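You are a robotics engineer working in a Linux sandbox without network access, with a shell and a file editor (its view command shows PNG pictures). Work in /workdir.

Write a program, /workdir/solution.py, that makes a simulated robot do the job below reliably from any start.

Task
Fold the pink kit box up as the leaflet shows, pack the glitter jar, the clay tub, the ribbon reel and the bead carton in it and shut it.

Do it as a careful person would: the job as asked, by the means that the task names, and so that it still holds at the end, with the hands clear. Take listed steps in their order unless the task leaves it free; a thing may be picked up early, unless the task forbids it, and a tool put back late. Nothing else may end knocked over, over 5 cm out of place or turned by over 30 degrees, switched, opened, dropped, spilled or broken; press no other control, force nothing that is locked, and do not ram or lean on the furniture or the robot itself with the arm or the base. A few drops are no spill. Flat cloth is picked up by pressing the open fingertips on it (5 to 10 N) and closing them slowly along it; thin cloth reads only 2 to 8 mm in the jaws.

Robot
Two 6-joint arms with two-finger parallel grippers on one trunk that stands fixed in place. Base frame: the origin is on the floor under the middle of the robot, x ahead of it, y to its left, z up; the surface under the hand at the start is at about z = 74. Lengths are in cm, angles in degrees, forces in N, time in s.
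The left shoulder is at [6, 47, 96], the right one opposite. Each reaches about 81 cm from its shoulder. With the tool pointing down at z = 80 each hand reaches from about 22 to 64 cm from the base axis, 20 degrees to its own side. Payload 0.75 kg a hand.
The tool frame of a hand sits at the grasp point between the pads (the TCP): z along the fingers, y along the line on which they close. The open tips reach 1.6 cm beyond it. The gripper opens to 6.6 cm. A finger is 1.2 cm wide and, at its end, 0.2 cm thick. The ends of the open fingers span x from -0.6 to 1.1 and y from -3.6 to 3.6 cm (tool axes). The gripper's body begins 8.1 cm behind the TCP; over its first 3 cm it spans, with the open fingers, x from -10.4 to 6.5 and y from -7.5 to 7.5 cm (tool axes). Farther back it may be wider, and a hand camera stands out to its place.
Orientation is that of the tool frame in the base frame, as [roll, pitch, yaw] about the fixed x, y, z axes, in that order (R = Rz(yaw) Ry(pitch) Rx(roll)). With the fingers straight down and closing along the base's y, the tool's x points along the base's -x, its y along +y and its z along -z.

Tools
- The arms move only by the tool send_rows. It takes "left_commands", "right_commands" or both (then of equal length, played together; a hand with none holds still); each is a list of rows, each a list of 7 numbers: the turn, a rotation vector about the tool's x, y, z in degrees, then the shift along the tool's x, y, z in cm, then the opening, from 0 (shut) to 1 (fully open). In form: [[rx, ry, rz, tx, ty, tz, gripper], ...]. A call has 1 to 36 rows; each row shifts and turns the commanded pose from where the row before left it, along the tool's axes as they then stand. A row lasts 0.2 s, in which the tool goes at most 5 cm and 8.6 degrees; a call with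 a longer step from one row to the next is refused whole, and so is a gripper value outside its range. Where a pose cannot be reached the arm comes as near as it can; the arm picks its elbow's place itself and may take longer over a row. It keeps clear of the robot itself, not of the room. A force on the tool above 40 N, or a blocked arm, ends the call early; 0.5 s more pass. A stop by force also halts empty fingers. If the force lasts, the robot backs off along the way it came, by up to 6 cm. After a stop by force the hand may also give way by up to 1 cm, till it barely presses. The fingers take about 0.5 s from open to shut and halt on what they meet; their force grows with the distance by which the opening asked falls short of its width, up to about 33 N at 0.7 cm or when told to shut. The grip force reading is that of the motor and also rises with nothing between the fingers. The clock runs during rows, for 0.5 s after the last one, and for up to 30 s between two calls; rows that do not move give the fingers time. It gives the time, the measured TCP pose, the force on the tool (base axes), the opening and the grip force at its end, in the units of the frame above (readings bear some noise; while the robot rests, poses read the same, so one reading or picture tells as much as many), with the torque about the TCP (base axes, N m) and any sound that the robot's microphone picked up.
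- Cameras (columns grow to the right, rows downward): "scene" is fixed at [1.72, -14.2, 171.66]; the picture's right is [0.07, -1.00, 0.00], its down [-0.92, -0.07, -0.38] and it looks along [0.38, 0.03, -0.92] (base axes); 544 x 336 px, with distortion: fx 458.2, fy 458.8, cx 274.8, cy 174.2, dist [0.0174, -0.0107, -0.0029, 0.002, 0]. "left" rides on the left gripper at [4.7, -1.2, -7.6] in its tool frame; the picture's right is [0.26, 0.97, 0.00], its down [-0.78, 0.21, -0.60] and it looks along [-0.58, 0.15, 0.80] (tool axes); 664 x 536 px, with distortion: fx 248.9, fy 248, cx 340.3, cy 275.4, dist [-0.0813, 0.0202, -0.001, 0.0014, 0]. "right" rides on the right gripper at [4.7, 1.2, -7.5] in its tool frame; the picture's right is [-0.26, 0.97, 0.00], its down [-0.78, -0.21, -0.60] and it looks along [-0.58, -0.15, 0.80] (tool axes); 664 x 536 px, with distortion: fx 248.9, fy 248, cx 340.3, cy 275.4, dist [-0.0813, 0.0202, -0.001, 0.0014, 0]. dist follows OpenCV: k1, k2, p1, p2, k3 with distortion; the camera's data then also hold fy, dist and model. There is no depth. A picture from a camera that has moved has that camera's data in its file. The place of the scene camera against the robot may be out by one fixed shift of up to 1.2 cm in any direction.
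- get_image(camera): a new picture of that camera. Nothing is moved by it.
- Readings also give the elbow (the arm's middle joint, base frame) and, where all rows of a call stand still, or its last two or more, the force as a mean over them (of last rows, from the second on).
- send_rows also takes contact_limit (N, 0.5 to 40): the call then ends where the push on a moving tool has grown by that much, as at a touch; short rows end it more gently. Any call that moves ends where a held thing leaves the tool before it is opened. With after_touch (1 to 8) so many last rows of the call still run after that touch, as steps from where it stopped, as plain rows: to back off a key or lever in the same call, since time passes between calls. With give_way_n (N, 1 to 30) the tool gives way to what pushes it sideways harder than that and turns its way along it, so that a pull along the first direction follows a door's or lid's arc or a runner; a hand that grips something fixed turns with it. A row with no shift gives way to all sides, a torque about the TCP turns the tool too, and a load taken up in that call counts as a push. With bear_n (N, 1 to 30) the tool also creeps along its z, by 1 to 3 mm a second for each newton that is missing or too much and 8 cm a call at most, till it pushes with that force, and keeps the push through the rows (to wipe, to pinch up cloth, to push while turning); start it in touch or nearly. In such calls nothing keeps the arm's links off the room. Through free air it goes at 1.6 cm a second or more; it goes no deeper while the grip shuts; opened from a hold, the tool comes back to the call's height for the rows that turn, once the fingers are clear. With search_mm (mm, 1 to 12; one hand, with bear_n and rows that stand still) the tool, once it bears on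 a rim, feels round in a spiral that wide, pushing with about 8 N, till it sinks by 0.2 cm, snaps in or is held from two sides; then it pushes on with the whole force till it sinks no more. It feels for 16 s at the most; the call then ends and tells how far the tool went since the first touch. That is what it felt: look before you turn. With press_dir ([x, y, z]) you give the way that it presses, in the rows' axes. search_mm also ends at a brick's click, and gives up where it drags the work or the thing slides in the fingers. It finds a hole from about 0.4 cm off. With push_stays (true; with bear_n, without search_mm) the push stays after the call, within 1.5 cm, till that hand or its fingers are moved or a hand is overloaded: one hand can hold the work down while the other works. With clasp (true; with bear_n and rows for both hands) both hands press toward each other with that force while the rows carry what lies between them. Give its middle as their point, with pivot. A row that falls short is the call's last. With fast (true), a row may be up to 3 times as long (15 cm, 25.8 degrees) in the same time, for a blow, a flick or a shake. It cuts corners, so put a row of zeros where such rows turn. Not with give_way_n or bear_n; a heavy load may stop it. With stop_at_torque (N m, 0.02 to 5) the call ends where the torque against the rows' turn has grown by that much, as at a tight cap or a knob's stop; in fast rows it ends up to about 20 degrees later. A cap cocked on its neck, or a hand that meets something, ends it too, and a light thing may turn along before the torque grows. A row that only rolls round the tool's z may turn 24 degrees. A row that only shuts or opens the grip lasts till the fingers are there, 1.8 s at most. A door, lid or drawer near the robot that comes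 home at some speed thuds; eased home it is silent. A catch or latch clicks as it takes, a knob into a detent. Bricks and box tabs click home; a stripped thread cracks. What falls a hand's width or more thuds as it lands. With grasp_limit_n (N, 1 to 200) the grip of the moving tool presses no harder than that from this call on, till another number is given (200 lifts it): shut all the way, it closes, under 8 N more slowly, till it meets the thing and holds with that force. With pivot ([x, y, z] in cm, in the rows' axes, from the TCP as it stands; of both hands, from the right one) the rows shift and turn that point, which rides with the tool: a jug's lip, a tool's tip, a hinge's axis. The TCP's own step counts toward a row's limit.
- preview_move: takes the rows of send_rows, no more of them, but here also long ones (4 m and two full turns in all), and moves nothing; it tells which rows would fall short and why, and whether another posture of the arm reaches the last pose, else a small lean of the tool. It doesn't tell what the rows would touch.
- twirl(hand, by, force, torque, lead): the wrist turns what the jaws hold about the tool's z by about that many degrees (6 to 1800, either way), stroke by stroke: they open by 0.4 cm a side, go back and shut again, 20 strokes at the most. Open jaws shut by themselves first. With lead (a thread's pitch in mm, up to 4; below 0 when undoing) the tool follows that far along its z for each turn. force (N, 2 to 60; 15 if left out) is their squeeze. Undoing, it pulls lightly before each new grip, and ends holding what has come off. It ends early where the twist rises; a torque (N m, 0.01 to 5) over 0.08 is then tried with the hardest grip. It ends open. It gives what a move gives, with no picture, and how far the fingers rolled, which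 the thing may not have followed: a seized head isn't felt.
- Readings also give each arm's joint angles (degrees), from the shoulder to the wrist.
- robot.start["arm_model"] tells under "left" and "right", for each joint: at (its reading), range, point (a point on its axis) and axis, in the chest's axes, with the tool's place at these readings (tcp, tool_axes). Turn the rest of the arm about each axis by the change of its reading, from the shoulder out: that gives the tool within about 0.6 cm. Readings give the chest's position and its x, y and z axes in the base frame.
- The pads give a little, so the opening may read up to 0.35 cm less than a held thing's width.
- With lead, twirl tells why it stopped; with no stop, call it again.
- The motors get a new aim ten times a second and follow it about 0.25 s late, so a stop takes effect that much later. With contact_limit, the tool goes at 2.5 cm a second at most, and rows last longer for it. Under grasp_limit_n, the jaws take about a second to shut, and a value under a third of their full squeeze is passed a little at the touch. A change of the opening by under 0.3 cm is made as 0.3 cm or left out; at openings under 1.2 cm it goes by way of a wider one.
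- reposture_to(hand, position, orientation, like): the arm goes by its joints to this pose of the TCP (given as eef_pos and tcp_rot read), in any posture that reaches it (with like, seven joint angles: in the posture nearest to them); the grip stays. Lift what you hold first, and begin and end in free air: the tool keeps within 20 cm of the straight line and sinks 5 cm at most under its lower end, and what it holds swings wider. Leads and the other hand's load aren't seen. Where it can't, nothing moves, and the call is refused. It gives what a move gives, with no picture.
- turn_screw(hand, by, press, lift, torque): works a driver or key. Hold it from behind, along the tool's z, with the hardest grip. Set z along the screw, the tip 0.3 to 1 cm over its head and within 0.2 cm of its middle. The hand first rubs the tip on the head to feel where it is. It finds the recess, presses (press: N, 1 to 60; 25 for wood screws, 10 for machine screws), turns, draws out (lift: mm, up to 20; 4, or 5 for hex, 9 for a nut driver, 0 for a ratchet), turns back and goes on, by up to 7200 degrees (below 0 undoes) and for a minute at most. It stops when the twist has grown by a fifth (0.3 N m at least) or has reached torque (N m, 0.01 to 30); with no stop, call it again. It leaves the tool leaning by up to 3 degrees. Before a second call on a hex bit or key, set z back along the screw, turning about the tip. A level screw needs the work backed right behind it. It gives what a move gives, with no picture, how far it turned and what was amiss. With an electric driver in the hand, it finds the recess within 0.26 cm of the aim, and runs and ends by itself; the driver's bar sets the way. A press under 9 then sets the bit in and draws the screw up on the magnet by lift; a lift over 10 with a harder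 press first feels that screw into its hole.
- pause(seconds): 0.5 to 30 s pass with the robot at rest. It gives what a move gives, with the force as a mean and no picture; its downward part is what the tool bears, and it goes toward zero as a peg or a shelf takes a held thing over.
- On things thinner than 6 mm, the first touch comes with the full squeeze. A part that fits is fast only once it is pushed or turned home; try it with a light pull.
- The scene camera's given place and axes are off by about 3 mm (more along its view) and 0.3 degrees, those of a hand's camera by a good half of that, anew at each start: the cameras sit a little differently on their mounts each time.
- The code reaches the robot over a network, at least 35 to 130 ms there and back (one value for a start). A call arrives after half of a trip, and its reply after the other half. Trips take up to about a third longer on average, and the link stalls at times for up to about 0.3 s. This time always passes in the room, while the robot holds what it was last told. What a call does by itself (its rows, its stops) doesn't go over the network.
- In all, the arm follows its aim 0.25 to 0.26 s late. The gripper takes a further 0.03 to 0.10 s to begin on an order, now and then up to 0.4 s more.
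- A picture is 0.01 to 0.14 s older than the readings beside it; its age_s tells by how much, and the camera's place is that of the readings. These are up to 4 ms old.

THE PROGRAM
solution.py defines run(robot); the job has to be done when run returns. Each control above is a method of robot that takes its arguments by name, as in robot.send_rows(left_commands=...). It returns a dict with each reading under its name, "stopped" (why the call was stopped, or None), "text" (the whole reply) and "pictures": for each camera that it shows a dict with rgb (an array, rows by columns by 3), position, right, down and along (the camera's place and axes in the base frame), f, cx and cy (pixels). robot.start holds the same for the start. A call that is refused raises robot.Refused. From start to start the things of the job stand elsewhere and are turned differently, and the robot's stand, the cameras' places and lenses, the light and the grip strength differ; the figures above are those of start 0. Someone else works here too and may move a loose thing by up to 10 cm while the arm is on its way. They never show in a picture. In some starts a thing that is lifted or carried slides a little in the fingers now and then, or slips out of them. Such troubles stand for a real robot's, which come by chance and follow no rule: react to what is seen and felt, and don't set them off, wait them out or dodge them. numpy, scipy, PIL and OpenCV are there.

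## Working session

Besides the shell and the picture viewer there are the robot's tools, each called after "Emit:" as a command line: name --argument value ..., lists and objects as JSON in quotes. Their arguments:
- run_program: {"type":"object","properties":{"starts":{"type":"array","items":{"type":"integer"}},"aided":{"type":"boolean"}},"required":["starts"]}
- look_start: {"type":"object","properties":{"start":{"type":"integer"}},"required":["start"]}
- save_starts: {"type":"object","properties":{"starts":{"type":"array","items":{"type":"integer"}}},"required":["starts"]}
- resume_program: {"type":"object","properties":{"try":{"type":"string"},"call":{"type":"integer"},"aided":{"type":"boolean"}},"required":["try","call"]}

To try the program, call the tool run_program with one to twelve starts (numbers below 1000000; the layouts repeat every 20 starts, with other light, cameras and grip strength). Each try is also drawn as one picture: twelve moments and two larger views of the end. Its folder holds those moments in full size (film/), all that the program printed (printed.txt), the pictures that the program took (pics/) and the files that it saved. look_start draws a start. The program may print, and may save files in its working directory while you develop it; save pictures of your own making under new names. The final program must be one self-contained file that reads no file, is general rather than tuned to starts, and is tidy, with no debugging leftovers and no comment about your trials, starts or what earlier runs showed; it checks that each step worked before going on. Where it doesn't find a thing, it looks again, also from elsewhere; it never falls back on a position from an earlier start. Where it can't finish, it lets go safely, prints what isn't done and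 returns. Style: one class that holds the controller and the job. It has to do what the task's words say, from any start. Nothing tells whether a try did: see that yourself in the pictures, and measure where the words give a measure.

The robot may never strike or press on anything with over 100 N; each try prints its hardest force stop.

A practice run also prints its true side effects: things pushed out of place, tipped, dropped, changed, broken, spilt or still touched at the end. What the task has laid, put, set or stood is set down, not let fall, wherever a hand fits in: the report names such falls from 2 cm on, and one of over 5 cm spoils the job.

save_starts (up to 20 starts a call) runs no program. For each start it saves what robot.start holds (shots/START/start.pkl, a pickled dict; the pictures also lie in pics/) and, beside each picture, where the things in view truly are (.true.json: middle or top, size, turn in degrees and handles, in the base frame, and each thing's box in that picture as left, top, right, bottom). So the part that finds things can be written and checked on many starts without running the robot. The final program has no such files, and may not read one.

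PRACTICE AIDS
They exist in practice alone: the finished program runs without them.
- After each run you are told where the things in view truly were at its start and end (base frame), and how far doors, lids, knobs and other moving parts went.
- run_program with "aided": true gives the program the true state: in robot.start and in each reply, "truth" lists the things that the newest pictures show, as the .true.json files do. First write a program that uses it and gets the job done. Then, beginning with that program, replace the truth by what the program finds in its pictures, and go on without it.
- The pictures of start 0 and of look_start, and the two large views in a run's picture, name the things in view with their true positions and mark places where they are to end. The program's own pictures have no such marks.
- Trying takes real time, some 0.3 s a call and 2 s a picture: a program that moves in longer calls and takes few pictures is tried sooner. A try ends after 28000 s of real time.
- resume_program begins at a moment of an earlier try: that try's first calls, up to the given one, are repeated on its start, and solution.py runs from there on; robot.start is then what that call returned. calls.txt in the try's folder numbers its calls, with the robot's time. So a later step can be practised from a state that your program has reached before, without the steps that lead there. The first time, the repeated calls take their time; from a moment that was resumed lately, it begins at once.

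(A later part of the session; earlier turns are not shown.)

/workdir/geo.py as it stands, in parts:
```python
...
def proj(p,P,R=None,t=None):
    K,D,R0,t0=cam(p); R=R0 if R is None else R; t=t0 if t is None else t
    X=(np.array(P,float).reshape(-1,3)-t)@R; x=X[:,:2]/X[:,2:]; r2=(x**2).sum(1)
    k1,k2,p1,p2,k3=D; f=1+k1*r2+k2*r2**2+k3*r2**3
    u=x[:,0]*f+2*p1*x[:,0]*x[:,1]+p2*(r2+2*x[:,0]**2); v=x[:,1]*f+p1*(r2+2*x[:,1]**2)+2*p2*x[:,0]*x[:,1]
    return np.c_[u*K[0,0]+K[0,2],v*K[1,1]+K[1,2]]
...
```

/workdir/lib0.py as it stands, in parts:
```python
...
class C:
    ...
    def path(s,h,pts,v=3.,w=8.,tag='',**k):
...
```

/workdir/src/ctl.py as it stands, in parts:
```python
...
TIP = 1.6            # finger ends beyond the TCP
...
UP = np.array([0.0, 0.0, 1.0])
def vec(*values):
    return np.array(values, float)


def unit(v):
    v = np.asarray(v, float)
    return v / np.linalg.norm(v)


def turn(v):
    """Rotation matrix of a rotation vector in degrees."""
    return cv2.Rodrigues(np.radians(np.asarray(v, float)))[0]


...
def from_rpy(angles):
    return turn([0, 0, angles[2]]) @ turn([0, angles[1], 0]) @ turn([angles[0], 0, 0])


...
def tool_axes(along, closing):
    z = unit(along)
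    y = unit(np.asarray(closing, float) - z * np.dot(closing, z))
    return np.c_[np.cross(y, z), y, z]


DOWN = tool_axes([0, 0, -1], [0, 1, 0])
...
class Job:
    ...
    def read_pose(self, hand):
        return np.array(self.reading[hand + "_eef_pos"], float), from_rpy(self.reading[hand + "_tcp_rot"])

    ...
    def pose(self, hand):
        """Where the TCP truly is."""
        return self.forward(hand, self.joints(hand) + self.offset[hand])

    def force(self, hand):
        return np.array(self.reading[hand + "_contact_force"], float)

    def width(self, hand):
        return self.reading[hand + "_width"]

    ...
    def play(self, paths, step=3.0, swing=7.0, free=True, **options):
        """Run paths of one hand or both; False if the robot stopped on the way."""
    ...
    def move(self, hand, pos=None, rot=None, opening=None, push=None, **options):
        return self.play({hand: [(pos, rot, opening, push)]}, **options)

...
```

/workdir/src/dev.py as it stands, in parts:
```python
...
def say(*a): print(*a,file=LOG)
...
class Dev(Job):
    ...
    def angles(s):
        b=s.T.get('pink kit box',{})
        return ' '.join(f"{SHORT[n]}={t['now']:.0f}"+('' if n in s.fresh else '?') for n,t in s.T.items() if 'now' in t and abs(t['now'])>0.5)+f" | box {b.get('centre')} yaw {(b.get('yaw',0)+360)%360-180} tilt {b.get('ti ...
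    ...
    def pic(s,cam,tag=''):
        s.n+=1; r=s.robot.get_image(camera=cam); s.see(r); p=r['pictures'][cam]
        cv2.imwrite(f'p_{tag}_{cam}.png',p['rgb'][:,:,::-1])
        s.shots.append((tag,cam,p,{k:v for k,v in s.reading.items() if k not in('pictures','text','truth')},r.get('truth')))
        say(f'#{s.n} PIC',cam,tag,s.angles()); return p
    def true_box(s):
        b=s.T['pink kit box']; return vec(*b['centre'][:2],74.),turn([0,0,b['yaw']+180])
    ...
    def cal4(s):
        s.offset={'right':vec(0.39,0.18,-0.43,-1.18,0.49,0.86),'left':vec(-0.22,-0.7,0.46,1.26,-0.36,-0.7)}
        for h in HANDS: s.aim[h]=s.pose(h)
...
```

View /workdir/v/a.png

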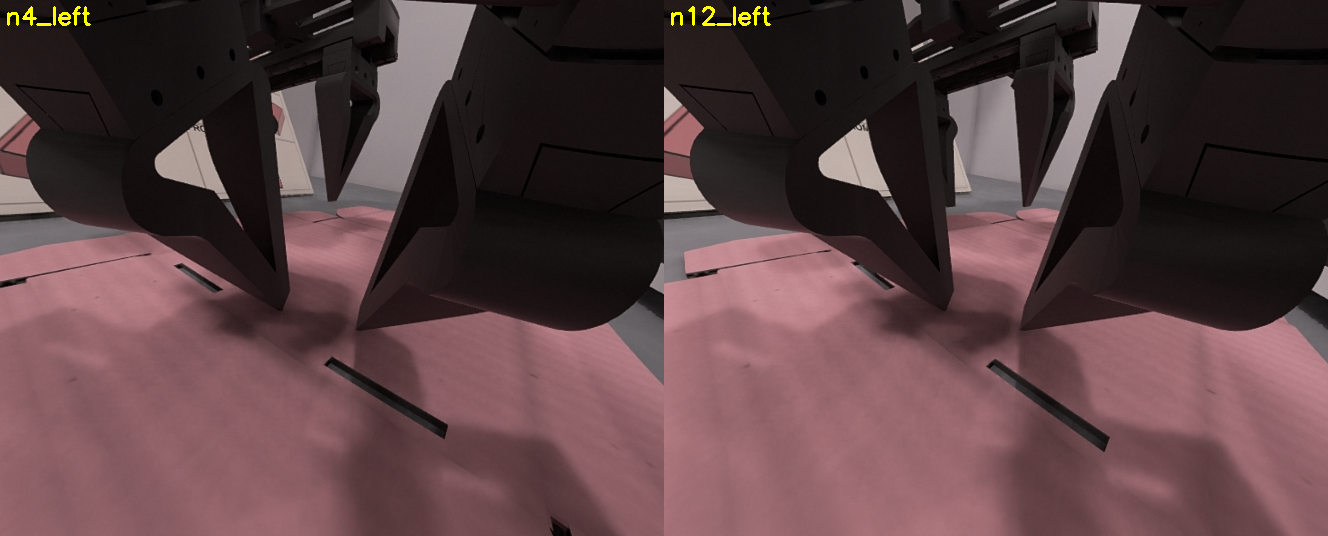

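```bash
cd /workdir; cat > e.py <<'E'
def pinch(c,h,edge,out,L,lim,amax,press=12,a0=-3,swing=3,inset=6.0,flip=1,tag='',short=0.5,key='left side'):
    o,B=c.true_box(); u=B@vec(*out,0); ax=np.cross(u,UP); e=o+B@vec(*edge,0)
    base=e-u*inset; d=inset-L
    def at(z,ang,w):
        R=turn(ax*ang)@tool_axes(-UP,u*flip)
        return base+UP*z+R@vec(0,flip*w/2,-TIP),R,w
    P=[0,0,-press]
    c.move(h,*at(3,a0,6.6)); c.move(h,*at(.8,a0,6.6),step=1)
    c.move(h,*at(.3,a0,6.6),push=P,free=False,step=.3)
    c.move(h,*at(.3,a0,inset)[:2],inset-short,push=P,free=False,grasp_limit_n=lim,step=.1)
    w0=c.width(h); res=[]
    for lo,hi in zip([0]+amax[:-1],amax):
        st=[]
        for th in np.arange(lo+swing,hi+.1,swing):
            x,z=d+L*np.cos(np.radians(th)),L*np.sin(np.radians(th))
            st.append((*at(.3,np.degrees(np.arctan2(z-.3,x)),np.hypot(x,z))[:2],np.hypot(x,z)-short,P))
        c.play({h:st},free=False,swing=8)
        res.append((c.angles().split('|')[0],c.width(h),c.reading[h+'_finger_force'],c.force(h)[2]))
        if c.T[key]['now']<hi*.25: break
    p,R=c.aim[h]
    c.move(h,p+UP*0.5,R,6.6,free=False); c.move(h,p+UP*4)
    say('TRIAL',tag,lim,press,short,'w0',w0,res,'after',c.angles())
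    return c.T[key]['now']>8
def exp(c):
    c.cal4(); c.move('left',[30,25,95],DOWN); c.move('right',[25,-48,100],DOWN); c.pic('scene','s')
    for press,lim,short in ((20,4,.6),(28,4,.6),(28,10,.6),(28,16,.8)):
        if pinch(c,'right',(13.16,-2),(1,0),4.5,lim,[10,25,45],swing=5,flip=-1,tag='side',press=press,short=short,inset=6.2): break
    c.pic('right','e')
    for press,lim,short in ((14,4,.6),(20,4,.6),(20,10,.6),(24,16,.8)):
        if pinch(c,'right',(0,17.25),(0,1),5.1,lim,[10,25,45],swing=5,flip=1,tag='inner',press=press,short=short,inset=6.2,key='inner wall'): break
    c.pic('right','f')
    for press,lim,short in ((14,4,.6),(20,4,.6),(20,10,.6),(24,16,.8)):
        if pinch(c,'right',(0,-30.12),(0,-1),3.7,lim,[10,25,45],swing=5,flip=-1,tag='flap',press=press,short=short,inset=6.0,key='lid flap'): break
    c.pic('right','g')
E
./mk
```

```text
(no output)
```

Emit:
run_program --starts '[4]' --aided true

```text
start 4: the program ran to its end; ended at 116 s after 95 calls; force stops 1, the hardest at 52 N; side effects: none; picture: runs/010_start4/film.png
truly, at the start (base frame, cm): pink kit box middle [35.5, -13.9, 74.1], turned -180.0 degrees; glitter jar middle [39.1, 19.3, 76.5], turned -94.0 degrees; pink kit box inside top [35.5, -14.1, 74.3], turned -180.0 degrees; clay tub middle [38.5, 11.3, 76.4], turned -94.0 degrees; ribbon reel middle [29.1, 20.0, 75.9], turned -94.0 degrees; bead carton middle [28.5, 12.1, 76.0], turned -94.0 degrees; kit goods board middle [33.8, 15.7, 74.4], turned -94.0 degrees; pink kit box right side middle [24.6, -14.0, 74.1], turned to 0.0 degrees (shut 90.0, open 0.0); pink kit box right front ear middle [24.5, -3.8, 74.1], turned to -0.0 degrees (shut 90.0, open 0.0); pink kit box front wall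 middle [35.4, -4.0, 74.1], turned to -0.0 degrees (shut 90.0, open 0.0); pink kit box inner wall middle [35.4, 1.2, 74.1], turned to 0.0 degrees (shut 90.0, open 0.0); pink kit box wall top middle [35.4, -1.4, 74.1], turned to -0.0 degrees (shut 90.0, open 0.0); pink kit box right back ear middle [24.6, -23.8, 74.1], turned to 0.0 degrees (shut 90.0, open 0.0); pink kit box back wall middle [35.5, -23.8, 74.1], turned to -0.0 degrees (shut 90.0, open 0.0); pink kit box left side middle [46.4, -13.8, 74.1], turned to 0.0 degrees (shut 90.0, open 0.0); pink kit box left front ear middle [46.3, -3.6, 74.1], turned to -0.0 degrees (shut 90.0, open 0.0)
truly, at the end (base frame, cm): pink kit box middle [33.9, -18.0, 74.2], turned -175.0 degrees; glitter jar middle [39.1, 19.3, 76.5], turned -94.0 degrees; pink kit box inside top [33.9, -18.1, 74.3], turned -175.0 degrees; clay tub middle [38.5, 11.3, 76.4], turned -94.0 degrees; ribbon reel middle [29.1, 20.0, 75.9], turned -94.0 degrees; bead carton middle [28.5, 12.1, 76.0], turned -94.0 degrees; pink kit box lid flap middle [36.2, -46.1, 74.7], turned to 17.3 degrees (shut 90.0, open 0.0); pink kit box lid middle [35.5, -37.2, 74.1], turned to 0.0 degrees (shut 90.0, open 0.0); pink kit box left lid wing middle [45.4, -36.7, 74.2], turned to 0.1 degrees (shut 90.0, open 0.0); pink kit box right lid wing middle [25.6, -38.3, 74.2], turned to 0.1 degrees (shut 90.0, open 0.0); pink kit box back wall middle [34.7, -27.9, 74.2], turned to -0.0 degrees (shut 90.0, open 0.0); pink kit box left back ear middle [45.6, -26.9, 74.2], turned to 0.1 degrees (shut 90.0, open 0.0); pink kit box right back ear middle [23.9, -28.7, 74.2], turned to 0.1 degrees (shut 90.0, open 0.0); kit goods board middle [33.8, 15.7, 74.4], turned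 -94.0 degrees; pink kit box left side middle [44.8, -17.1, 74.2], turned to 0.1 degrees (shut 90.0, open 0.0); pink kit box right side middle [23.0, -18.8, 74.2], turned to 0.1 degrees (shut 90.0, open 0.0)
truly, parts that move: pink kit box right side turns from 90 (shut) to 0 (open) degrees: 0 at the start, 0 to 0.1 on the way, 0.1 at the end; pink kit box right front ear turns from 90 (shut) to 0 (open) degrees: -0 at the start, -0 to 0.1 on the way, 0.1 at the end; pink kit box front wall turns from 90 (shut) to 0 (open) degrees: -0 at the start, -0.1 to 0.2 on the way, -0 at the end; pink kit box inner wall turns from 90 (shut) to 0 (open) degrees: 0 at the start, -1.4 to 11.9 on the way, -1.3 at the end; pink kit box wall top turns from 90 (shut) to 0 (open) degrees: -0 at the start, -0 to 12.6 on the way, 1.4 at the end; pink kit box right back ear turns from 90 (shut) to 0 (open) degrees: 0 at the start, 0 to 0.1 on the way, 0.1 at the end; pink kit box back wall turns from 90 (shut) to 0 (open) degrees: -0 at the start, -0.1 to -0 on the way, -0 at the end; pink kit box left side turns from 90 (shut) to 0 (open) degrees: 0 at the start, 0 to 9 on the way, 0.1 at the end
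```

```bash
cd /workdir; ./lg 010 | cut -c1-200 | sed 's/yaw.*tilt 0//' 
```

```text
#1 t=1.6 l at [29.98 24.78 95.23] err [-0.02 -0.22 0.23] [-0.5 -0.2 -0.3] F [4.5 -4.1 -0.2] w 6.61 0.1 ||| box [35.5 -13.9 74.1] 
#2 t=5.0 r at [24.83 -47.86 100.08] err [-0.17 0.14 0.08] [1.1 -0.4 0.2] F [2.3 -0.4 2.2] w 6.61 0.0 ||| box [35.5 -13.9 74.1] 
#3 PIC scene s | box [35.5 -13.9 74.1] 
#4 t=8.8 r at [45.68 -15.63 78.24] err [-0.16 0.27 -0.18] [-0.4 -0. -0.3] F [-3.7 -3.6 1.6] w 6.61 0.0 ||| box [35.5 -13.9 74.1] 
#5 t=10.0 r at [45.64 -15.67 76.11] err [-0.19 0.23 -0.12] [-0.3 -0. 0.6] F [-1.1 -0.4 1.3] w 6.61 0.0 ||| box [35.5 -13.9 74.1] 
#6 t=11.0 r at [45.67 -15.73 75.72] err [-0.16 0.17 -0.01] [-0.4 -0.2 0.5] F [-3.5 -3.4 24.1] w 6.5 0.1 ||| box [35.5 -13.9 74.1] 
#7 t=12.0 r at [45.8 -15.75 75.75] err [0.16 0.15 0.01] [-0.2 -0.5 0.6] F [6.3 4.7 16.3] w 6.1 5.2 ||| box [35.7 -13.9 74.1] 
#8 t=13.0 r at [45.51 -15.84 76.1 ] err [0.1 0.06 -0.04] [0.7 0.5 0. ] F [7.8 6.4 13.6] w 6.08 4.4 ||LS=9 | box [35.6 -13.9 74.1] 
#9 t=14.7 r at [44.89 -16.01 76.57] err [-0.08 -0.11 -0.08] [1.1 1.2 -1.7] F [7.8 4.7 14.4] w 5.6 0.1 ||| box [35.5 -13.9 74.1] 
#10 t=16.0 r at [44.89 -16.16 76.76] err [-0.08 -0.26 -0.39] [-0.5 0.6 0. ] F [2.1 0.6 -2.6] w 6.61 0.1 ||| box [35.1 -14.1 74.2] 
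#11 t=17.0 r at [45.01 -15.91 80.29] err [0.05 -0.01 -0.36] [-0.4 0.3 -0.1] F [-0.1 0.3 -3.8] w 6.61 0.1 ||| box [35.1 -14.1 74.2] 
TRIAL side 4 20 0.6 w0 6.1 [('LS=9 ' 6.08 4.4 np.float64(13.6)) (' ' 5.6 0.1 np.float64(14.4))] after | box [35.1 -14.1 74.2] 
#12 t=18.2 r at [45.12 -15.76 78.67] err [-0.32 0.34 0.25] [0. -0.4 0.8] F [-4.9 -2.7 2.3] w 6.61 0.1 ||| box [35.1 -14.1 74.2] 
#13 t=19.4 r at [45.55 -15.89 76.33] err [0.11 0.21 0.1 ] [0.1 -0.2 0.2] F [-1.8 -1.3 1.7] w 6.61 0.0 ||| box [35.1 -14.1 74.2] 
#14 t=20.4 r at [45.47 -16. 75.73] err [0.03 0.1 0. ] [-0.3 -0.3 0.1] F [-1.3 1.2 32.8] w 6.5 0.0 ||| box [35.1 -14.1 74.1] 
#15 t=21.4 r at [45.48 -16.02 75.76] err [0.24 0.08 0.02] [0.2 -0.4 0.2] F [7.1 6.0 19.0] w 6.33 4.4 ||| box [35.2 -14.1 74.1] 
#16 t=22.4 r at [44.97 -16.25 76.07] err [-0.04 -0.15 -0.07] [0.8 0.9 -0.8] F [8.2 6.3 16.5] w 6.08 4.0 ||LS=7 | box [35.0 -14.2 74.1] 
#17 t=24.1 r at [44.32 -16.4 76.51] err [-0.24 -0.3 -0.15] [1.2 1.9 -2.6] F [6.6 4.7 19.2] w 5.43 0.1 ||| box [35.0 -14.2 74.1] 
#18 t=25.4 r at [44.71 -16.11 77.03] err [0.14 -0.01 -0.12] [0.1 0.1 -0.4] F [1.4 0.3 -3.1] w 6.61 0.0 ||| box [34.7 -14.2 74.2] 
#19 t=26.4 r at [44.7 -16.02 80.53] err [0.14 0.08 -0.12] [0.2 0.4 0.2] F [0.5 0.0 -3.0] w 6.61 0.0 ||| box [34.7 -14.2 74.2] 
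TRIAL side 4 28 0.6 w0 6.33 [('LS=7 ' 6.08 4.0 np.float64(16.5)) (' ' 5.43 0.1 np.float64(19.2))] after | box [34.7 -14.2 74.2] 
#20 t=27.6 r at [45.18 -16.7 78.41] err [0.17 -0.32 -0.02] [-0.4 -0.3 -0.5] F [-4.1 -3.6 1.8] w 6.61 0.0 ||| box [34.7 -14.2 74.2] 
#21 t=28.7 r at [45.37 -16.3 76.37] err [0.37 0.08 0.14] [0.5 -0.4 -0.1] F [-1.5 -0.2 2.1] w 6.61 0.1 ||| box [34.7 -14.2 74.2] 
#22 t=29.7 r at [45.09 -16.52 75.72] err [0.09 -0.14 -0.01] [-0.3 -0.5 -0.1] F [7.4 4.0 32.4] w 6.58 0.1 ||| box [34.7 -14.2 74.1] 
#23 t=30.9 r at [44.98 -16.54 75.73] err [0.17 -0.16 -0.01] [-0.1 -0.3 -0.1] F [8.3 5.6 22.8] w 6.08 10.1 ||| box [34.8 -14.3 74.1] 
#24 t=32.4 r at [44.46 -16.83 76.1 ] err [-0.12 -0.46 -0.04] [0.8 0.9 -1. ] F [8.8 5.3 15.3] w 5.85 8.9 ||LS=8 | box [34.5 -14.4 74.1] 
#25 t=34.1 r at [43.79 -16.97 76.51] err [-0.34 -0.61 -0.15] [1. 2.2 -2.9] F [7.4 3.4 16.0] w 5.38 0.0 ||| box [34.3 -14.4 74.1] 
#26 t=35.1 r at [44.22 -16.45 77.4 ] err [0.09 -0.08 0.25] [0.4 0.2 -0.3] F [0.0 0.4 -3.0] w 6.58 0.0 ||| box [34.0 -14.4 74.2] 
#27 t=36.1 r at [44.31 -16.65 80.81] err [0.19 -0.28 0.15] [-0.4 0. -0.4] F [1.0 0.2 -3.5] w 6.58 0.1 ||| box [34.0 -14.4 74.2] 
TRIAL side 10 28 0.6 w0 6.08 [('LS=8 ' 5.85 8.9 np.float64(15.3)) (' ' 5.38 0.0 np.float64(16.0))] after | box [34.0 -14.4 74.2] 
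#28 t=37.2 r at [44.32 -16.69 78.48] err [0.05 0.07 0.06] [-0.1 -0.3 -0.2] F [-5.2 -2.7 1.8] w 6.58 0.1 ||| box [34.0 -14.4 74.2] 
#29 t=38.4 r at [44.2 -16.72 76.26] err [-0.07 0.04 0.03] [0.2 0.4 -0.2] F [-2.7 -1.7 2.4] w 6.58 0.1 ||| box [34.0 -14.4 74.2] 
#30 t=39.4 r at [44.24 -16.8 75.7 ] err [-0.02 -0.04 -0.03] [-0.5 -0.3 -0.1] F [0.2 0.6 36.6] w 6.44 0.1 ||| box [34.0 -14.4 74.1] 
#31 t=40.4 r at [44.29 -16.83 75.75] err [0.22 -0.08 0.01] [0.3 -0.6 0.1] F [6.3 5.4 18.2] w 6.05 15.2 ||| box [34.2 -14.4 74.1] 
#32 t=41.9 r at [43.96 -16.99 76.09] err [0.12 -0.24 -0.05] [0.5 0.4 -0.4] F [7.1 5.5 15.4] w 5.85 16.1 ||LS=9 | box [34.0 -14.5 74.1] 
#33 t=43.1 r at [43.28 -17.22 76.5 ] err [-0.11 -0.49 -0.15] [1.2 1.9 -3.2] F [7.3 3.2 17.3] w 5.24 0.1 ||| box [33.7 -14.5 74.1] 
#34 t=44.4 r at [43.41 -16.81 76.97] err [0.02 -0.08 -0.18] [-0. 0.1 0.1] F [-0.7 -0.2 -2.8] w 6.61 0.0 ||| box [33.4 -14.5 74.2] 
#35 t=45.4 r at [43.51 -16.68 80.35] err [0.13 0.05 -0.31] [-0.1 0. -0. ] F [0.2 0.5 -3.3] w 6.61 0.0 ||| box [33.4 -14.5 74.2] 
TRIAL side 16 28 0.8 w0 6.05 [('LS=9 ' 5.85 16.1 np.float64(15.4)) (' ' 5.24 0.1 np.float64(17.3))] after | box [33.4 -14.5 74.2] 
#36 PIC right e | box [33.4 -14.5 74.2] 
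#37 t=48.9 r at [34.37 -0.43 78.44] err [0.22 -0.34 0.01] [-0.2 -0.4 -0. ] F [-3.6 -6.7 0.0] w 6.61 0.0 ||| box [33.4 -14.5 74.2] 
#38 t=50.1 r at [34.41 0.05 76.4 ] err [0.26 0.14 0.17] [0.6 -0.3 -0.3] F [-0.6 -1.0 2.1] w 6.61 0.0 ||| box [33.4 -14.5 74.2] 
#39 t=51.0 r at [34.24 -0.21 75.69] err [0.09 -0.12 -0.04] [0.2 0.3 -0.4] F [1.4 1.8 18.2] w 6.55 0.1 ||| box [33.4 -14.5 74.2] 
#40 t=52.0 r at [34.17 -0.25 75.7 ] err [0.02 0.04 -0.04] [0.2 0. -0.3] F [5.7 9.3 5.0] w 5.94 3.0 ||| box [33.4 -14.4 74.2] 
#41 t=53.0 r at [33.95 -0.75 76.08] err [-0.18 -0.21 -0.11] [-0.8 -0.1 0.4] F [3.6 7.3 6.1] w 5.63 3.7 ||IW=4 WT=5 | box [33.3 -14.9 74.2] 
#42 t=54.2 r at [33.8 -1.41 76.62] err [-0.31 -0.36 -0.15] [-1.3 -0.4 1.6] F [3.9 5.7 5.7] w 5.43 0.0 ||| box [33.4 -15.1 74.2] 
#43 t=55.0 r at [34.25 -0.93 77.37] err [0.14 0.13 0.1 ] [0.2 0. -0.1] F [1.3 1.0 -3.1] w 6.61 0.1 ||| box [33.3 -15.5 74.2] 
#44 t=56.0 r at [34.31 -1.05 80.93] err [0.21 -0. 0.17] [-0.1 -0.2 0. ] F [0.1 1.1 -2.8] w 6.61 0.1 ||| box [33.3 -15.5 74.2] 
TRIAL inner 4 14 0.6 w0 5.94 [('IW=4 WT=5 ' 5.63 3.7 np.float64(6.1)) (' ' 5.43 0.0 np.float64(5.7))] after | box [33.3 -15.5 74.2] 
#45 t=57.4 r at [33.81 -1.23 78.21] err [0. -0.15 -0.21] [0.1 0.1 -0.2] F [-3.4 -6.1 -0.1] w 6.61 0.0 ||| box [33.3 -15.5 74.2] 
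#46 t=58.6 r at [34.06 -0.92 76.28] err [0.26 0.16 0.06] [0.1 -0.1 -0.2] F [-1.0 -1.2 1.9] w 6.61 0.0 ||| box [33.3 -15.5 74.2] 
#47 t=59.6 r at [33.99 -1.05 75.69] err [0.19 0.03 -0.04] [0.1 0. -0.2] F [-3.5 -6.4 21.6] w 6.5 0.1 ||| box [33.3 -15.5 74.2] 
#48 t=60.7 r at [33.97 -1.13 75.72] err [0.17 0.15 -0.02] [0.6 -0.2 -0.1] F [6.0 8.0 10.1] w 5.74 1.1 ||WT=1 | box [33.3 -15.4 74.2] 
#49 t=61.6 r at [33.73 -1.62 76.1 ] err [-0.06 -0.09 -0.08] [-0.4 -0.2 0.8] F [4.6 8.3 8.6] w 5.71 0.1 ||IW=4 WT=5 | box [33.4 -15.7 74.2] 
#50 t=63.0 r at [33.49 -2.44 76.6 ] err [-0.28 -0.4 -0.16] [-1.4 -0.7 1.9] F [4.8 7.5 8.9] w 5.52 0.0 ||| box [33.3 -16.2 74.2] 
#51 t=63.8 r at [33.55 -1.84 77.75] err [-0.22 0.2 0.48] [0.6 -0.3 0. ] F [1.0 0.4 -1.3] w 6.61 0.1 ||| box [33.2 -16.5 74.2] 
#52 t=64.8 r at [33.61 -1.88 80.94] err [-0.16 0.17 0.18] [0.5 -0.4 0.3] F [1.1 0.5 -3.0] w 6.61 0.0 ||| box [33.2 -16.5 74.2] 
TRIAL inner 4 20 0.6 w0 5.74 [('IW=4 WT=5 ' 5.71 0.1 np.float64(8.6)) (' ' 5.52 0.0 np.float64(8.9))] after | box [33.2 -16.5 74.2] 
#53 t=66.2 r at [33.33 -1.99 78.72] err [0.13 0.08 0.29] [0. -0.1 -0.2] F [-3.4 -5.9 0.3] w 6.61 0.0 ||| box [33.2 -16.5 74.2] 
#54 t=67.4 r at [33.38 -2. 76.34] err [0.18 0.07 0.12] [0.2 -0.3 -0. ] F [0.5 1.3 1.4] w 6.61 0.2 ||| box [33.2 -16.5 74.2] 
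#55 t=68.4 r at [33.27 -2.19 75.69] err [0.07 -0.12 -0.04] [0.3 0.3 -0.1] F [2.0 -0.1 25.1] w 6.52 0.1 ||| box [33.2 -16.5 74.2] 
#56 t=69.3 r at [33.23 -2.15 75.7 ] err [0.03 0.12 -0.04] [0.4 -0. -0.2] F [3.4 6.5 12.8] w 6.16 9.5 ||| box [33.2 -16.2 74.2] 
#57 t=70.9 r at [33.04 -2.65 76.12] err [-0.16 -0.13 -0.06] [-0.5 -0.1 0.7] F [6.0 7.9 10.9] w 6.05 8.1 ||IW=5 WT=6 | box [33.2 -16.6 74.2] 
#58 t=72.2 r at [32.85 -3.48 76.59] err [-0.35 -0.45 -0.18] [-1.6 -0.6 1.6] F [1.9 3.9 11.9] w 5.43 0.0 ||| box [33.2 -17.1 74.2] 
#59 t=73.5 r at [33.16 -3.02 77.53] err [-0.04 0.02 0.27] [0.4 -0.1 0.3] F [1.4 1.8 -3.0] w 6.61 0.2 ||| box [33.2 -17.3 74.2] 
#60 t=74.5 r at [33.03 -3.17 80.83] err [-0.17 -0.14 0.07] [-0.1 0.1 0.3] F [0.3 0.6 -4.1] w 6.61 0.0 ||| box [33.2 -17.3 74.2] 
TRIAL inner 10 20 0.6 w0 6.16 [('IW=5 WT=6 ' 6.05 8.1 np.float64(10.9)) (' ' 5.43 0.0 np.float64(11.9))] after | box [33.2 -17.3 74.2] 
#61 t=76.0 r at [32.78 -2.89 78.6 ] err [0.08 -0.01 0.17] [0.1 -0.3 -0.1] F [-2.6 -5.8 1.2] w 6.61 0.1 ||| box [33.2 -17.3 74.2] 
#62 t=77.2 r at [32.93 -2.61 76.47] err [0.23 0.26 0.25] [0.5 -0.5 -0.1] F [0.5 0.4 1.8] w 6.61 0.2 ||| box [33.2 -17.3 74.2] 
#63 t=78.2 r at [32.69 -2.91 75.68] err [-0.01 -0.03 -0.05] [0.2 0.3 -0.4] F [1.3 1.2 28.9] w 6.52 0.1 ||| box [33.2 -17.3 74.2] 
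#64 t=79.2 r at [32.6 -2.95 75.7 ] err [-0.1 0.13 -0.04] [0.3 -0. -0.2] F [5.5 9.5 13.9] w 5.91 15.7 ||| box [33.2 -17.2 74.2] 
#65 t=80.2 r at [32.44 -3.39 76.07] err [-0.27 -0.05 -0.11] [-0.8 -0.3 0.7] F [4.7 8.7 13.7] w 5.74 10.6 ||IW=5 WT=5 | box [33.3 -17.5 74.2] 
#66 t=81.4 r at [32.34 -4.07 76.63] err [-0.39 -0.23 -0.14] [-1.7 -0.6 1.8] F [4.0 8.6 13.8] w 5.66 7.9 ||IW=12 WT=13 | box [33.4 -17.7 74.2] 
#67 t=82.8 r at [32.22 -5.01 77.13] err [-0.54 -0.26 -0.18] [-1.9 -2.3 4. ] F [0.8 3.0 18.4] w 5.07 0.1 ||IW=-1 WT=1 | box [33.5 -17.9 74.2] 
#68 t=84.0 r at [32.39 -4.75 77.79] err [-0.37 0. -0.02] [-0.4 0.9 0.3] F [-0.7 -0.5 -2.0] w 6.58 0.1 ||IW=-1 WT=1 | box [33.4 -18.2 74.2] 
#69 t=85.2 r at [32.61 -4.76 81.12] err [-0.15 -0.01 -0.19] [-0.1 0.5 0.4] F [-0.2 0.4 -3.9] w 6.58 0.1 ||IW=-1 WT=1 | box [33.4 -18.2 74.2] 
TRIAL inner 16 24 0.8 w0 5.91 [('IW=5 WT=5 ' 5.74 10.6 np.float64(13.7)) ('IW=12 WT=13 ' 5.66 7.9 np.float64(13.8)) ('IW=-1 WT=1 ' 5.07 0.1 np.float64(18.4))] after IW=-1 WT=1 | box [33.4 -18.2 74.2] 
#70 PIC right f IW=-1 WT=1 | box [33.4 -18.2 74.2] 
#71 t=88.7 r at [35.83 -45.09 78.47] err [0.03 0.5 0.05] [0.9 -0.1 -0.1] F [-1.8 0.6 2.3] w 6.58 0.1 ||IW=-1? WT=1? | box [33.4 -18.2 74.2] 
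#72 t=89.9 r at [35.65 -45.29 76.01] err [-0.15 0.3 -0.21] [0.6 0.3 -0.5] F [1.2 0.1 1.5] w 6.58 0.0 ||IW=-1? WT=1? | box [33.4 -18.2 74.2] 
#73 t=90.9 r at [35.73 -45.5 75.71] err [-0.07 0.09 -0.01] [0. 0. 0.2] F [-5.7 0.1 23.3] w 6.55 0.0 ||IW=-1? WT=1? | box [33.4 -18.2 74.2] 
#74 t=92.1 r at [35.75 -45.76 75.7 ] err [-0.02 -0.47 -0.04] [-0.1 0.2 0. ] F [-9.2 -3.9 20.8] w 6.02 3.3 ||IW=-1? WT=1? | box [33.5 -18.3 74.2] 
#75 t=93.6 r at [35.64 -45.17 76.02] err [-0.12 -0.06 -0.05] [0.4 0. -0.2] F [3.3 0.1 0.2] w 5.32 0.1 ||IW=-1? WT=1? | box [33.5 -18.2 74.2] 
#76 t=94.8 r at [36.29 -45.08 76.88] err [0.54 0.03 0.31] [0.1 -1. 0.7] F [-1.1 1.0 -3.9] w 6.61 0.1 ||IW=-1? WT=1? | box [33.4 -17.9 74.2] 
#77 t=95.8 r at [36.26 -45.05 80.43] err [0.5 0.06 0.36] [0.1 -1.3 0.2] F [0.4 0.0 -2.5] w 6.61 0.0 ||IW=-1? WT=1? | box [33.4 -17.9 74.2] 
TRIAL flap 4 14 0.6 w0 6.02 [('IW=-1? WT=1? ' 5.32 0.1 np.float64(0.2))] after IW=-1? WT=1? | box [33.4 -17.9 74.2] 
#78 t=96.6 r at [35.63 -45.44 78.29] err [-0.17 -0.14 -0.14] [-0.2 0.2 0.1] F [1.4 0.2 2.3] w 6.61 0.0 ||IW=-1? WT=1? | box [33.4 -17.9 74.2] 
#79 t=97.8 r at [35.56 -45.21 76.09] err [-0.23 0.09 -0.13] [0.2 0.5 -0.4] F [-1.5 -0.6 1.8] w 6.61 0.0 ||IW=-1? WT=1? | box [33.4 -17.9 74.2] 
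#80 t=98.8 r at [35.61 -45.27 75.7 ] err [-0.19 0.02 -0.02] [-0.2 0.3 0.4] F [-3.9 -0.1 25.9] w 6.58 0.1 ||IW=-1? WT=1? | box [33.4 -17.9 74.2] 
#81 t=100.0 r at [35.69 -45.55 75.7 ] err [-0.08 -0.56 -0.04] [-0.1 0.2 0. ] F [-5.9 -5.0 28.2] w 5.96 5.8 ||IW=-1? WT=1? | box [33.5 -18.3 74.2] 
#82 t=101.0 r at [35.64 -45.13 76.03] err [-0.12 -0.32 -0.04] [0.2 0.5 -0.4] F [0.3 -2.5 6.7] w 5.91 4.1 ||IW=-1? WT=1? FL=9 | box [33.7 -18.1 74.2] 
#83 t=102.7 r at [35.63 -44.5 76.39] err [-0.09 -0.07 -0.11] [0.5 0.8 -1.1] F [-6.0 -4.1 20.9] w 5.32 0.1 ||IW=-1? WT=1? | box [33.7 -18.0 74.2] 
#84 t=103.5 r at [35.92 -44.24 77.14] err [0.2 0.19 0.13] [-0. -0.3 0.7] F [3.5 -0.2 -3.8] w 6.61 0.1 ||IW=-1? WT=1? | box [33.7 -17.7 74.2] 
#85 t=104.5 r at [35.95 -44.47 80.61] err [0.23 -0.04 0.11] [-0.2 -0.5 0.1] F [-0.2 -0.2 -3.3] w 6.61 0.1 ||IW=-1? WT=1? | box [33.7 -17.7 74.2] 
TRIAL flap 4 20 0.6 w0 5.96 [('IW=-1? WT=1? FL=9 ' 5.91 4.1 np.float64(6.7)) ('IW=-1? WT=1? ' 5.32 0.1 np.float64(20.9))] after IW=-1? WT=1? | box [33.7 -17.7 74.2] 
#86 t=105.7 r at [35.45 -44.96 78.29] err [-0.17 0.17 -0.14] [-0. 0.3 0.2] F [0.2 -0.2 2.9] w 6.61 0.1 ||IW=-1? WT=1? | box [33.7 -17.7 74.2] 
#87 t=106.8 r at [35.49 -45.02 76.22] err [-0.13 0.11 -0. ] [0.5 0.1 -0.1] F [-0.8 0.3 2.0] w 6.61 0.0 ||IW=-1? WT=1? | box [33.7 -17.7 74.2] 
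#88 t=107.8 r at [35.35 -45.15 75.7 ] err [-0.27 -0.02 -0.02] [-0.1 0.5 0.2] F [-6.0 0.2 24.7] w 6.58 0.0 ||IW=-1? WT=1? | box [33.7 -17.7 74.2] 
#89 t=109.0 r at [35.43 -45.28 75.68] err [-0.17 -0.45 -0.06] [-0.2 0.5 -0.1] F [-9.6 -2.9 25.0] w 6.05 8.2 ||IW=-1? WT=1? | box [33.8 -18.1 74.2] 
#90 t=110.5 r at [35.44 -45.09 76.04] err [-0.14 -0.44 -0.02] [0.1 0.7 -0.2] F [-3.4 -3.1 10.7] w 5.99 9.0 ||IW=-1? WT=1? FL=10 | box [33.8 -18.1 74.2] 
#91 t=112.2 r at [35.45 -44.74 76.47] err [-0.11 -0.47 -0.03] [0.3 0.7 -0.3] F [-8.2 -4.0 23.7] w 5.85 9.2 ||IW=-1? WT=1? FL=25 | box [33.9 -18.1 74.2] 
#92 t=113.7 r at [35.4 -44.05 76.9 ] err [-0.12 -0.45 -0.03] [1. 0.7 -0.6] F [-11.1 -7.6 28.8] w 5.52 9.0 ||IW=-1? WT=1? FL=45 | box [33.9 -18.1 74.2] 
#93 t=114.5 r at [35.51 -44.32 77.16] err [0. -0.72 -0.28] [0.2 0.6 -0.7] F [-0.3 0.8 -1.8] w 6.27 0.0 ['stopped in row 1 (right hand): the force on the tool passed its limit at 52 N (the readings are
#94 t=115.5 r at [36.21 -44. 81.33] err [0.7 -0.4 0.4] [-0.8 -1.1 0. ] F [-0.4 0.4 -3.0] w 6.61 0.1 ||IW=-1? WT=1? FL=17 | box [33.9 -18.0 74.2] 
TRIAL flap 10 20 0.6 w0 6.05 [('IW=-1? WT=1? FL=10 ' 5.99 9.0 np.float64(10.7)) ('IW=-1? WT=1? FL=25 ' 5.85 9.2 np.float64(23.7)) ('IW=-1? WT=1? FL=45 ' 5.52 9.0 np.float64(28.8))] after IW=-1? WT=1? 
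#95 PIC right g IW=-1? WT=1? FL=17 | box [33.9 -18.0 74.2] 
```

```bash
cd /workdir; cat geo.py | head -60; cat > e.py <<'E'
def look(c,h,eye,target,up=UP):
    p=c.robot.start['pictures'][h]; p0,R0=np.array(c.robot.start[h+'_eef_pos']),from_rpy(c.robot.start[h+'_tcp_rot'])
    cp=R0.T@(np.array(p['position'])-p0); al=R0.T@np.array(p['along'])
    d=unit(np.array(target)-np.array(eye))
    A=tool_axes(al,np.cross(al,[1,0,0])); Bm=tool_axes(d,np.cross(d,up))
    R=Bm@A.T
    return np.array(eye)-R@cp,R
def exp(c):
    c.cal4(); c.quiet=True
    c.move('right',[33,-14,84],DOWN,6.6)
    p,R=look(c,'left',[33,16,98],[33,-14,85]); say(p,R)
    c.move('left',p,R,6.6)
    for yaw in (0,90,-90):
        for w in (6.6,0):
            c.move('right',None,turn([0,0,yaw])@DOWN,w); c.move('right'); c.move('right'); c.pic('left',f'y{yaw}_w{w}')
E
./mk
```

```text
import numpy as np,cv2,pickle
from scipy.spatial.transform import Rotation as Rot
def cam(p):
    K=np.array([[p['f'],0,p['cx']],[0,p['fy'],p['cy']],[0,0,1]]); R=np.c_[p['right'],p['down'],p['along']]
    U,_,V=np.linalg.svd(R); return K,np.array(p['dist'],float),U@V,np.array(p['position'],float)
def proj(p,P,R=None,t=None):
    K,D,R0,t0=cam(p); R=R0 if R is None else R; t=t0 if t is None else t
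    X=(np.array(P,float).reshape(-1,3)-t)@R; x=X[:,:2]/X[:,2:]; r2=(x**2).sum(1)
    k1,k2,p1,p2,k3=D; f=1+k1*r2+k2*r2**2+k3*r2**3
    u=x[:,0]*f+2*p1*x[:,0]*x[:,1]+p2*(r2+2*x[:,0]**2); v=x[:,1]*f+p1*(r2+2*x[:,1]**2)+2*p2*x[:,0]*x[:,1]
    return np.c_[u*K[0,0]+K[0,2],v*K[1,1]+K[1,2]]
def rect(p,o,B,xr,yr,s,z=0.3,R=None,t=None):
    # image: columns = -y, rows = -x
    ys=np.arange(yr[1],yr[0],-1/s); xs=np.arange(xr[1],xr[0],-1/s); Y,X=np.meshgrid(ys,xs)
    P=np.c_[X.ravel(),Y.ravel(),np.full(X.size,z)]@B.T+o
    uv=proj(p,P,R,t).astype(np.float32)
    return cv2.remap(p['rgb'],uv[:,0].reshape(X.shape),uv[:,1].reshape(X.shape),cv2.INTER_CUBIC)[:,:,::-1].copy()
from scipy.optimize import least_squares
from scipy.ndimage import map_coordinates
HALF=[(0,17.25),(3.1,17.25),(3.1,17.5),(6.5,17.5),(6.5,17.25),(8.2,17.25),(8.2,12.85),(8.5,12.85),(8.5,12.2),None,(8.85,13.0),(12.0,13.0),(13.0,11.2),(13.0,7.35),(13.15,7.35),(13.15,-7.35),(13.0,-7.35),(13.0,-10.6),(11.9,-12.35),(8.85,-12.35),None,(8.2,-12.5),(10.0,-13.3),(11.7,-16.5),(11.7,-24.8),(8.2,-26.1),(8.2,-26.5),(7.6,-26.5),(6.6,-30.1),(0,-30.1)]
def segs(H=HALF):
    S=[]
    for a,b in zip(H[:-1],H[1:]):
        if a and b: S.append((a,b)); S.append(((-b[0],b[1]),(-a[0],a[1])))
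    return np.array(S,float)
def pinkness(rgb):
    f=cv2.GaussianBlur(rgb.astype(np.float32),(0,0),0.7)
    return (f[...,0]-f[...,1]),f.sum(2)/3
def fit(p,o,B,S,R=None,t=None,ranges=(25,14,8,4,3,3),z=0.3):
    K,D,R0,t0=cam(p); R=R0 if R is None else R; t=t0 if t is None else t
    pk,lum=pinkness(p['rgb']); P=[];T=[]
    for a,b in S:
        L=np.linalg.norm(b-a)
        if L<1.2: continue
        for s in np.linspace(0.3/L,1-0.3/L,int(L/0.3)): P.append([*(a+s*(b-a)),z]);T.append([*((b-a)/L),0])
    P=np.array(P)@B.T+o;T=np.array(T)@B.T; N=np.cross([0,0,1],T)
    for rg in ranges:
        Q=P.copy(); Q[((t-P)*N).sum(1)>0,2]-=z
        uv=proj(p,Q,R,t); d=proj(p,Q+.01*T,R,t)-uv; d/=np.linalg.norm(d,axis=1)[:,None]; n=np.c_[-d[:,1],d[:,0]]
        n*=np.sign((n*(proj(p,Q+.01*N,R,t)-uv)).sum(1))[:,None]
        ss=np.arange(-rg-3,rg+3.01,.5); G=uv[:,None]+ss[None,:,None]*n[:,None]
        a=map_coordinates(pk,[G[...,1],G[...,0]],order=1,cval=np.nan); l=map_coordinates(lum,[G[...,1],G[...,0]],order=1,cval=np.nan)
        g=np.nan_to_num(a[:,4:-8]-a[:,8:-4])*(l[:,12:]>70)*(a[:,12:]<15); k=g.argmax(1); i=np.arange(len(k))
        X=(Q-t)@R
        ok=(g[i,k]>14)&(k>0)&(k<g.shape[1]-1)&(X[:,2]>0)&(np.hypot(X[:,0],X[:,1])<1.9*X[:,2])
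        k=np.clip(k,1,g.shape[1]-2); gm,g0,gp=g[i,k-1],g[i,k],g[i,k+1]
        s=ss[6:-6][k]+.25*(gm-gp)/np.minimum(gm-2*g0+gp,-1e-6)
        m=(uv+s[:,None]*n)[ok]
        def res(x): return ((proj(p,Q[ok],R@Rot.from_rotvec(x[:3]).as_matrix(),t+x[3:])-m)*n[ok]).sum(1)
        r=least_squares(lambda x:np.r_[res(x),x[:3]*10,x[3:]*.5],np.zeros(6),loss='cauchy',f_scale=max(.5,rg/6))
        R=R@Rot.from_rotvec(r.x[:3]).as_matrix(); t=t+r.x[3:]
    return R,t,ok.sum(),np.median(abs(res(np.zeros(6))))
```

Emit:
run_program --starts '[4]' --aided true

```text
start 4: the program crashed; ended at 21 s after 18 calls; force stops 0; side effects: none; picture: runs/011_start4/film.png
truly, at the start (base frame, cm): pink kit box middle [35.5, -13.9, 74.1], turned -180.0 degrees; glitter jar middle [39.1, 19.3, 76.5], turned -94.0 degrees; pink kit box inside top [35.5, -14.1, 74.3], turned -180.0 degrees; clay tub middle [38.5, 11.3, 76.4], turned -94.0 degrees; ribbon reel middle [29.1, 20.0, 75.9], turned -94.0 degrees; bead carton middle [28.5, 12.1, 76.0], turned -94.0 degrees; kit goods board middle [33.8, 15.7, 74.4], turned -94.0 degrees; pink kit box right side middle [24.6, -14.0, 74.1], turned to 0.0 degrees (shut 90.0, open 0.0); pink kit box right front ear middle [24.5, -3.8, 74.1], turned to -0.0 degrees (shut 90.0, open 0.0); pink kit box front wall middle [35.4, -4.0, 74.1], turned to -0.0 degrees (shut 90.0, open 0.0); pink kit box inner wall middle [35.4, 1.2, 74.1], turned to 0.0 degrees (shut 90.0, open 0.0); pink kit box wall top middle [35.4, -1.4, 74.1], turned to -0.0 degrees (shut 90.0, open 0.0); pink kit box right back ear middle [24.6, -23.8, 74.1], turned to 0.0 degrees (shut 90.0, open 0.0); pink kit box back wall middle [35.5, -23.8, 74.1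], turned to -0.0 degrees (shut 90.0, open 0.0); pink kit box left side middle [46.4, -13.8, 74.1], turned to 0.0 degrees (shut 90.0, open 0.0); pink kit box left front ear middle [46.3, -3.6, 74.1], turned to -0.0 degrees (shut 90.0, open 0.0)
truly, at the end (base frame, cm): pink kit box middle [35.5, -13.9, 74.1], turned -180.0 degrees; glitter jar middle [39.1, 19.3, 76.5], turned -94.0 degrees; pink kit box inside top [35.5, -14.1, 74.3], turned -180.0 degrees; clay tub middle [38.5, 11.3, 76.4], turned -94.0 degrees; ribbon reel middle [29.1, 20.0, 75.9], turned -94.0 degrees; bead carton middle [28.5, 12.1, 76.0], turned -94.0 degrees; pink kit box right side middle [24.6, -14.0, 74.1], turned to 0.0 degrees (shut 90.0, open 0.0); pink kit box back wall middle [35.5, -23.8, 74.1], turned to -0.0 degrees (shut 90.0, open 0.0); pink kit box front wall middle [35.4, -4.0, 74.1], turned to -0.0 degrees (shut 90.0, open 0.0); pink kit box right back ear middle [24.6, -23.8, 74.1], turned to 0.0 degrees (shut 90.0, open 0.0); pink kit box wall top middle [35.4, -1.4, 74.1], turned to -0.0 degrees (shut 90.0, open 0.0); pink kit box right front ear middle [24.5, -3.8, 74.1], turned to -0.0 degrees (shut 90.0, open 0.0); pink kit box left side middle [46.4, -13.8, 74.1], turned to 0.0 degrees (shut 90.0, open 0.0); pink kit box inner wall middle [35.4, 1.2, 74.1], turned to 0.0 degrees (shut 90.0, open 0.0); pink kit box left back ear middle [46.4, -23.7, 74.1], turned to 0.0 degrees (shut 90.0, open 0.0); pink kit box left front ear middle [46.3, -3.6, 74.1], turned to -0.0 degrees (shut 90.0, open 0.0)
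truly, parts that move: pink kit box right side turns from 90 (shut) to 0 (open) degrees: 0 at the start, 0 to 0 on the way, 0 at the end; pink kit box right front ear turns from 90 (shut) to 0 (open) degrees: -0 at the start, -0 to -0 on the way, -0 at the end; pink kit box front wall turns from 90 (shut) to 0 (open) degrees: -0 at the start, -0 to -0 on the way, -0 at the end; pink kit box inner wall turns from 90 (shut) to 0 (open) degrees: 0 at the start, 0 to 0 on the way, 0 at the end; pink kit box wall top turns from 90 (shut) to 0 (open) degrees: -0 at the start, -0 to -0 on the way, -0 at the end; pink kit box right back ear turns from 90 (shut) to 0 (open) degrees: 0 at the start, 0 to 0 on the way, 0 at the end; pink kit box back wall turns from 90 (shut) to 0 (open) degrees: -0 at the start, -0 to -0 on the way, -0 at the end; pink kit box left side turns from 90 (shut) to 0 (open) degrees: 0 at the start, 0 to 0 on the way, 0 at the end
Traceback (most recent call last):
  File "solution.py", line 252, in run
    try: exp(c)
         ~~~^^^
  File "solution.py", line 268, in exp
    c.move('right',None,turn([0,0,yaw])@DOWN,w); c.move('right'); c.move('right'); c.pic('left',f'y{yaw}_w{w}')
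    ~~~~~~^^^^^^^^^^^^^^^^^^^^^^^^^^^^^^^^^^^^^
  File "solution.py", line 202, in move
    return self.play({hand: [(pos, rot, opening, push)]}, **options)
           ~~~~~~~~~^^^^^^^^^^^^^^^^^^^^^^^^^^^^^^^^^^^^^^^^^^^^^^^^
  File "solution.py", line 173, in play
    plans = {h: self.rows_for(h, self.interpolate(h, stops, step, swing)) for h, stops in paths.items()}
                ~~~~~~~~~~~~~^^^^^^^^^^^^^^^^^^^^^^^^^^^^^^^^^^^^^^^^^^^^
  File "solution.py", line 152, in rows_for
    raise Unfinished(f"the {hand} hand cannot reach {np.round(pos, 1)} {np.round(motor)}")
<run_path>.Unfinished: the right hand cannot reach [ 33. -14.  84.] [  50.   24.  100.    1.   55. -179.]
```

```bash
cd /workdir; cat > t4.py <<'E'
import pickle,sys,numpy as np,cv2
sys.path.insert(0,'src')
import geo
exec(open('src/ctl.py').read())
class Rb: pass
rb=Rb(); rb.start=pickle.load(open('shots/4/start.pkl','rb'))
J=Job(rb); J.offset={'right':vec(0.39,0.18,-0.43,-1.18,0.49,0.86),'left':vec(-0.22,-0.7,0.46,1.26,-0.36,-0.7)}
ims=[]
for tag,cam,p,rd,tr in pickle.load(open('runs/011_start4/shots.pkl','rb')):
    J.reading=rd; pl,Rl=J.pose('left'); p0,R0=J.read_pose('left'); K,D,Rc,tc=geo.cam(p)
    Rc=Rl@R0.T@Rc; tc=pl+Rl@R0.T@(tc-p0); pr,Rr=J.pose('right')
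    u=Rr[:,0] if abs(Rr[0,0])>.7 else Rr[:,1]
    s=20; a=np.arange(-13,13,1/s); z=np.arange(-26,3,1/s); A,Z=np.meshgrid(a,z)
    P=pr+A.reshape(-1,1)*u+Z.reshape(-1,1)*Rr[:,2]
    uv=geo.proj(p,P,Rc,tc).astype(np.float32)
    im=cv2.remap(p['rgb'],uv[:,0].reshape(A.shape),uv[:,1].reshape(A.shape),cv2.INTER_CUBIC)[:,:,::-1]
    im=(255*(im/255.)**.5).astype(np.uint8).copy()
    for k in range(-12,13,2): cv2.line(im,((k+13)*s,0),((k+13)*s,9999),(0,255,255) if k==0 else (0,150,0),1); cv2.putText(im,str(k),((k+13)*s,12),0,.4,(0,0,255))
    for k in range(-26,3,2): cv2.line(im,(0,(k+26)*s),(9999,(k+26)*s),(0,255,255) if k==0 else (0,150,0),1); cv2.putText(im,str(k),(0,(k+26)*s),0,.4,(0,0,255))
    ims.append(im); print(tag,tc,pr)
cv2.imwrite('v/a.png',np.vstack([np.hstack(ims[:2]),np.hstack(ims[2:4])]))
E
python3 t4.py
```

```text
y0_w6.6 [32.91287906 15.97823696 98.0976222 ] [ 33.17868053 -13.94102963  84.23991023]
y0_w0 [32.89253573 15.99701373 98.0577936 ] [ 32.99972574 -14.07113844  84.06969481]
y90_w6.6 [32.87302493 16.01835393 98.00713336] [ 32.87828933 -13.92103231  84.04833141]
y90_w0 [32.86338836 16.01806261 97.97704968] [ 32.89814102 -13.97068405  83.97810862]
```

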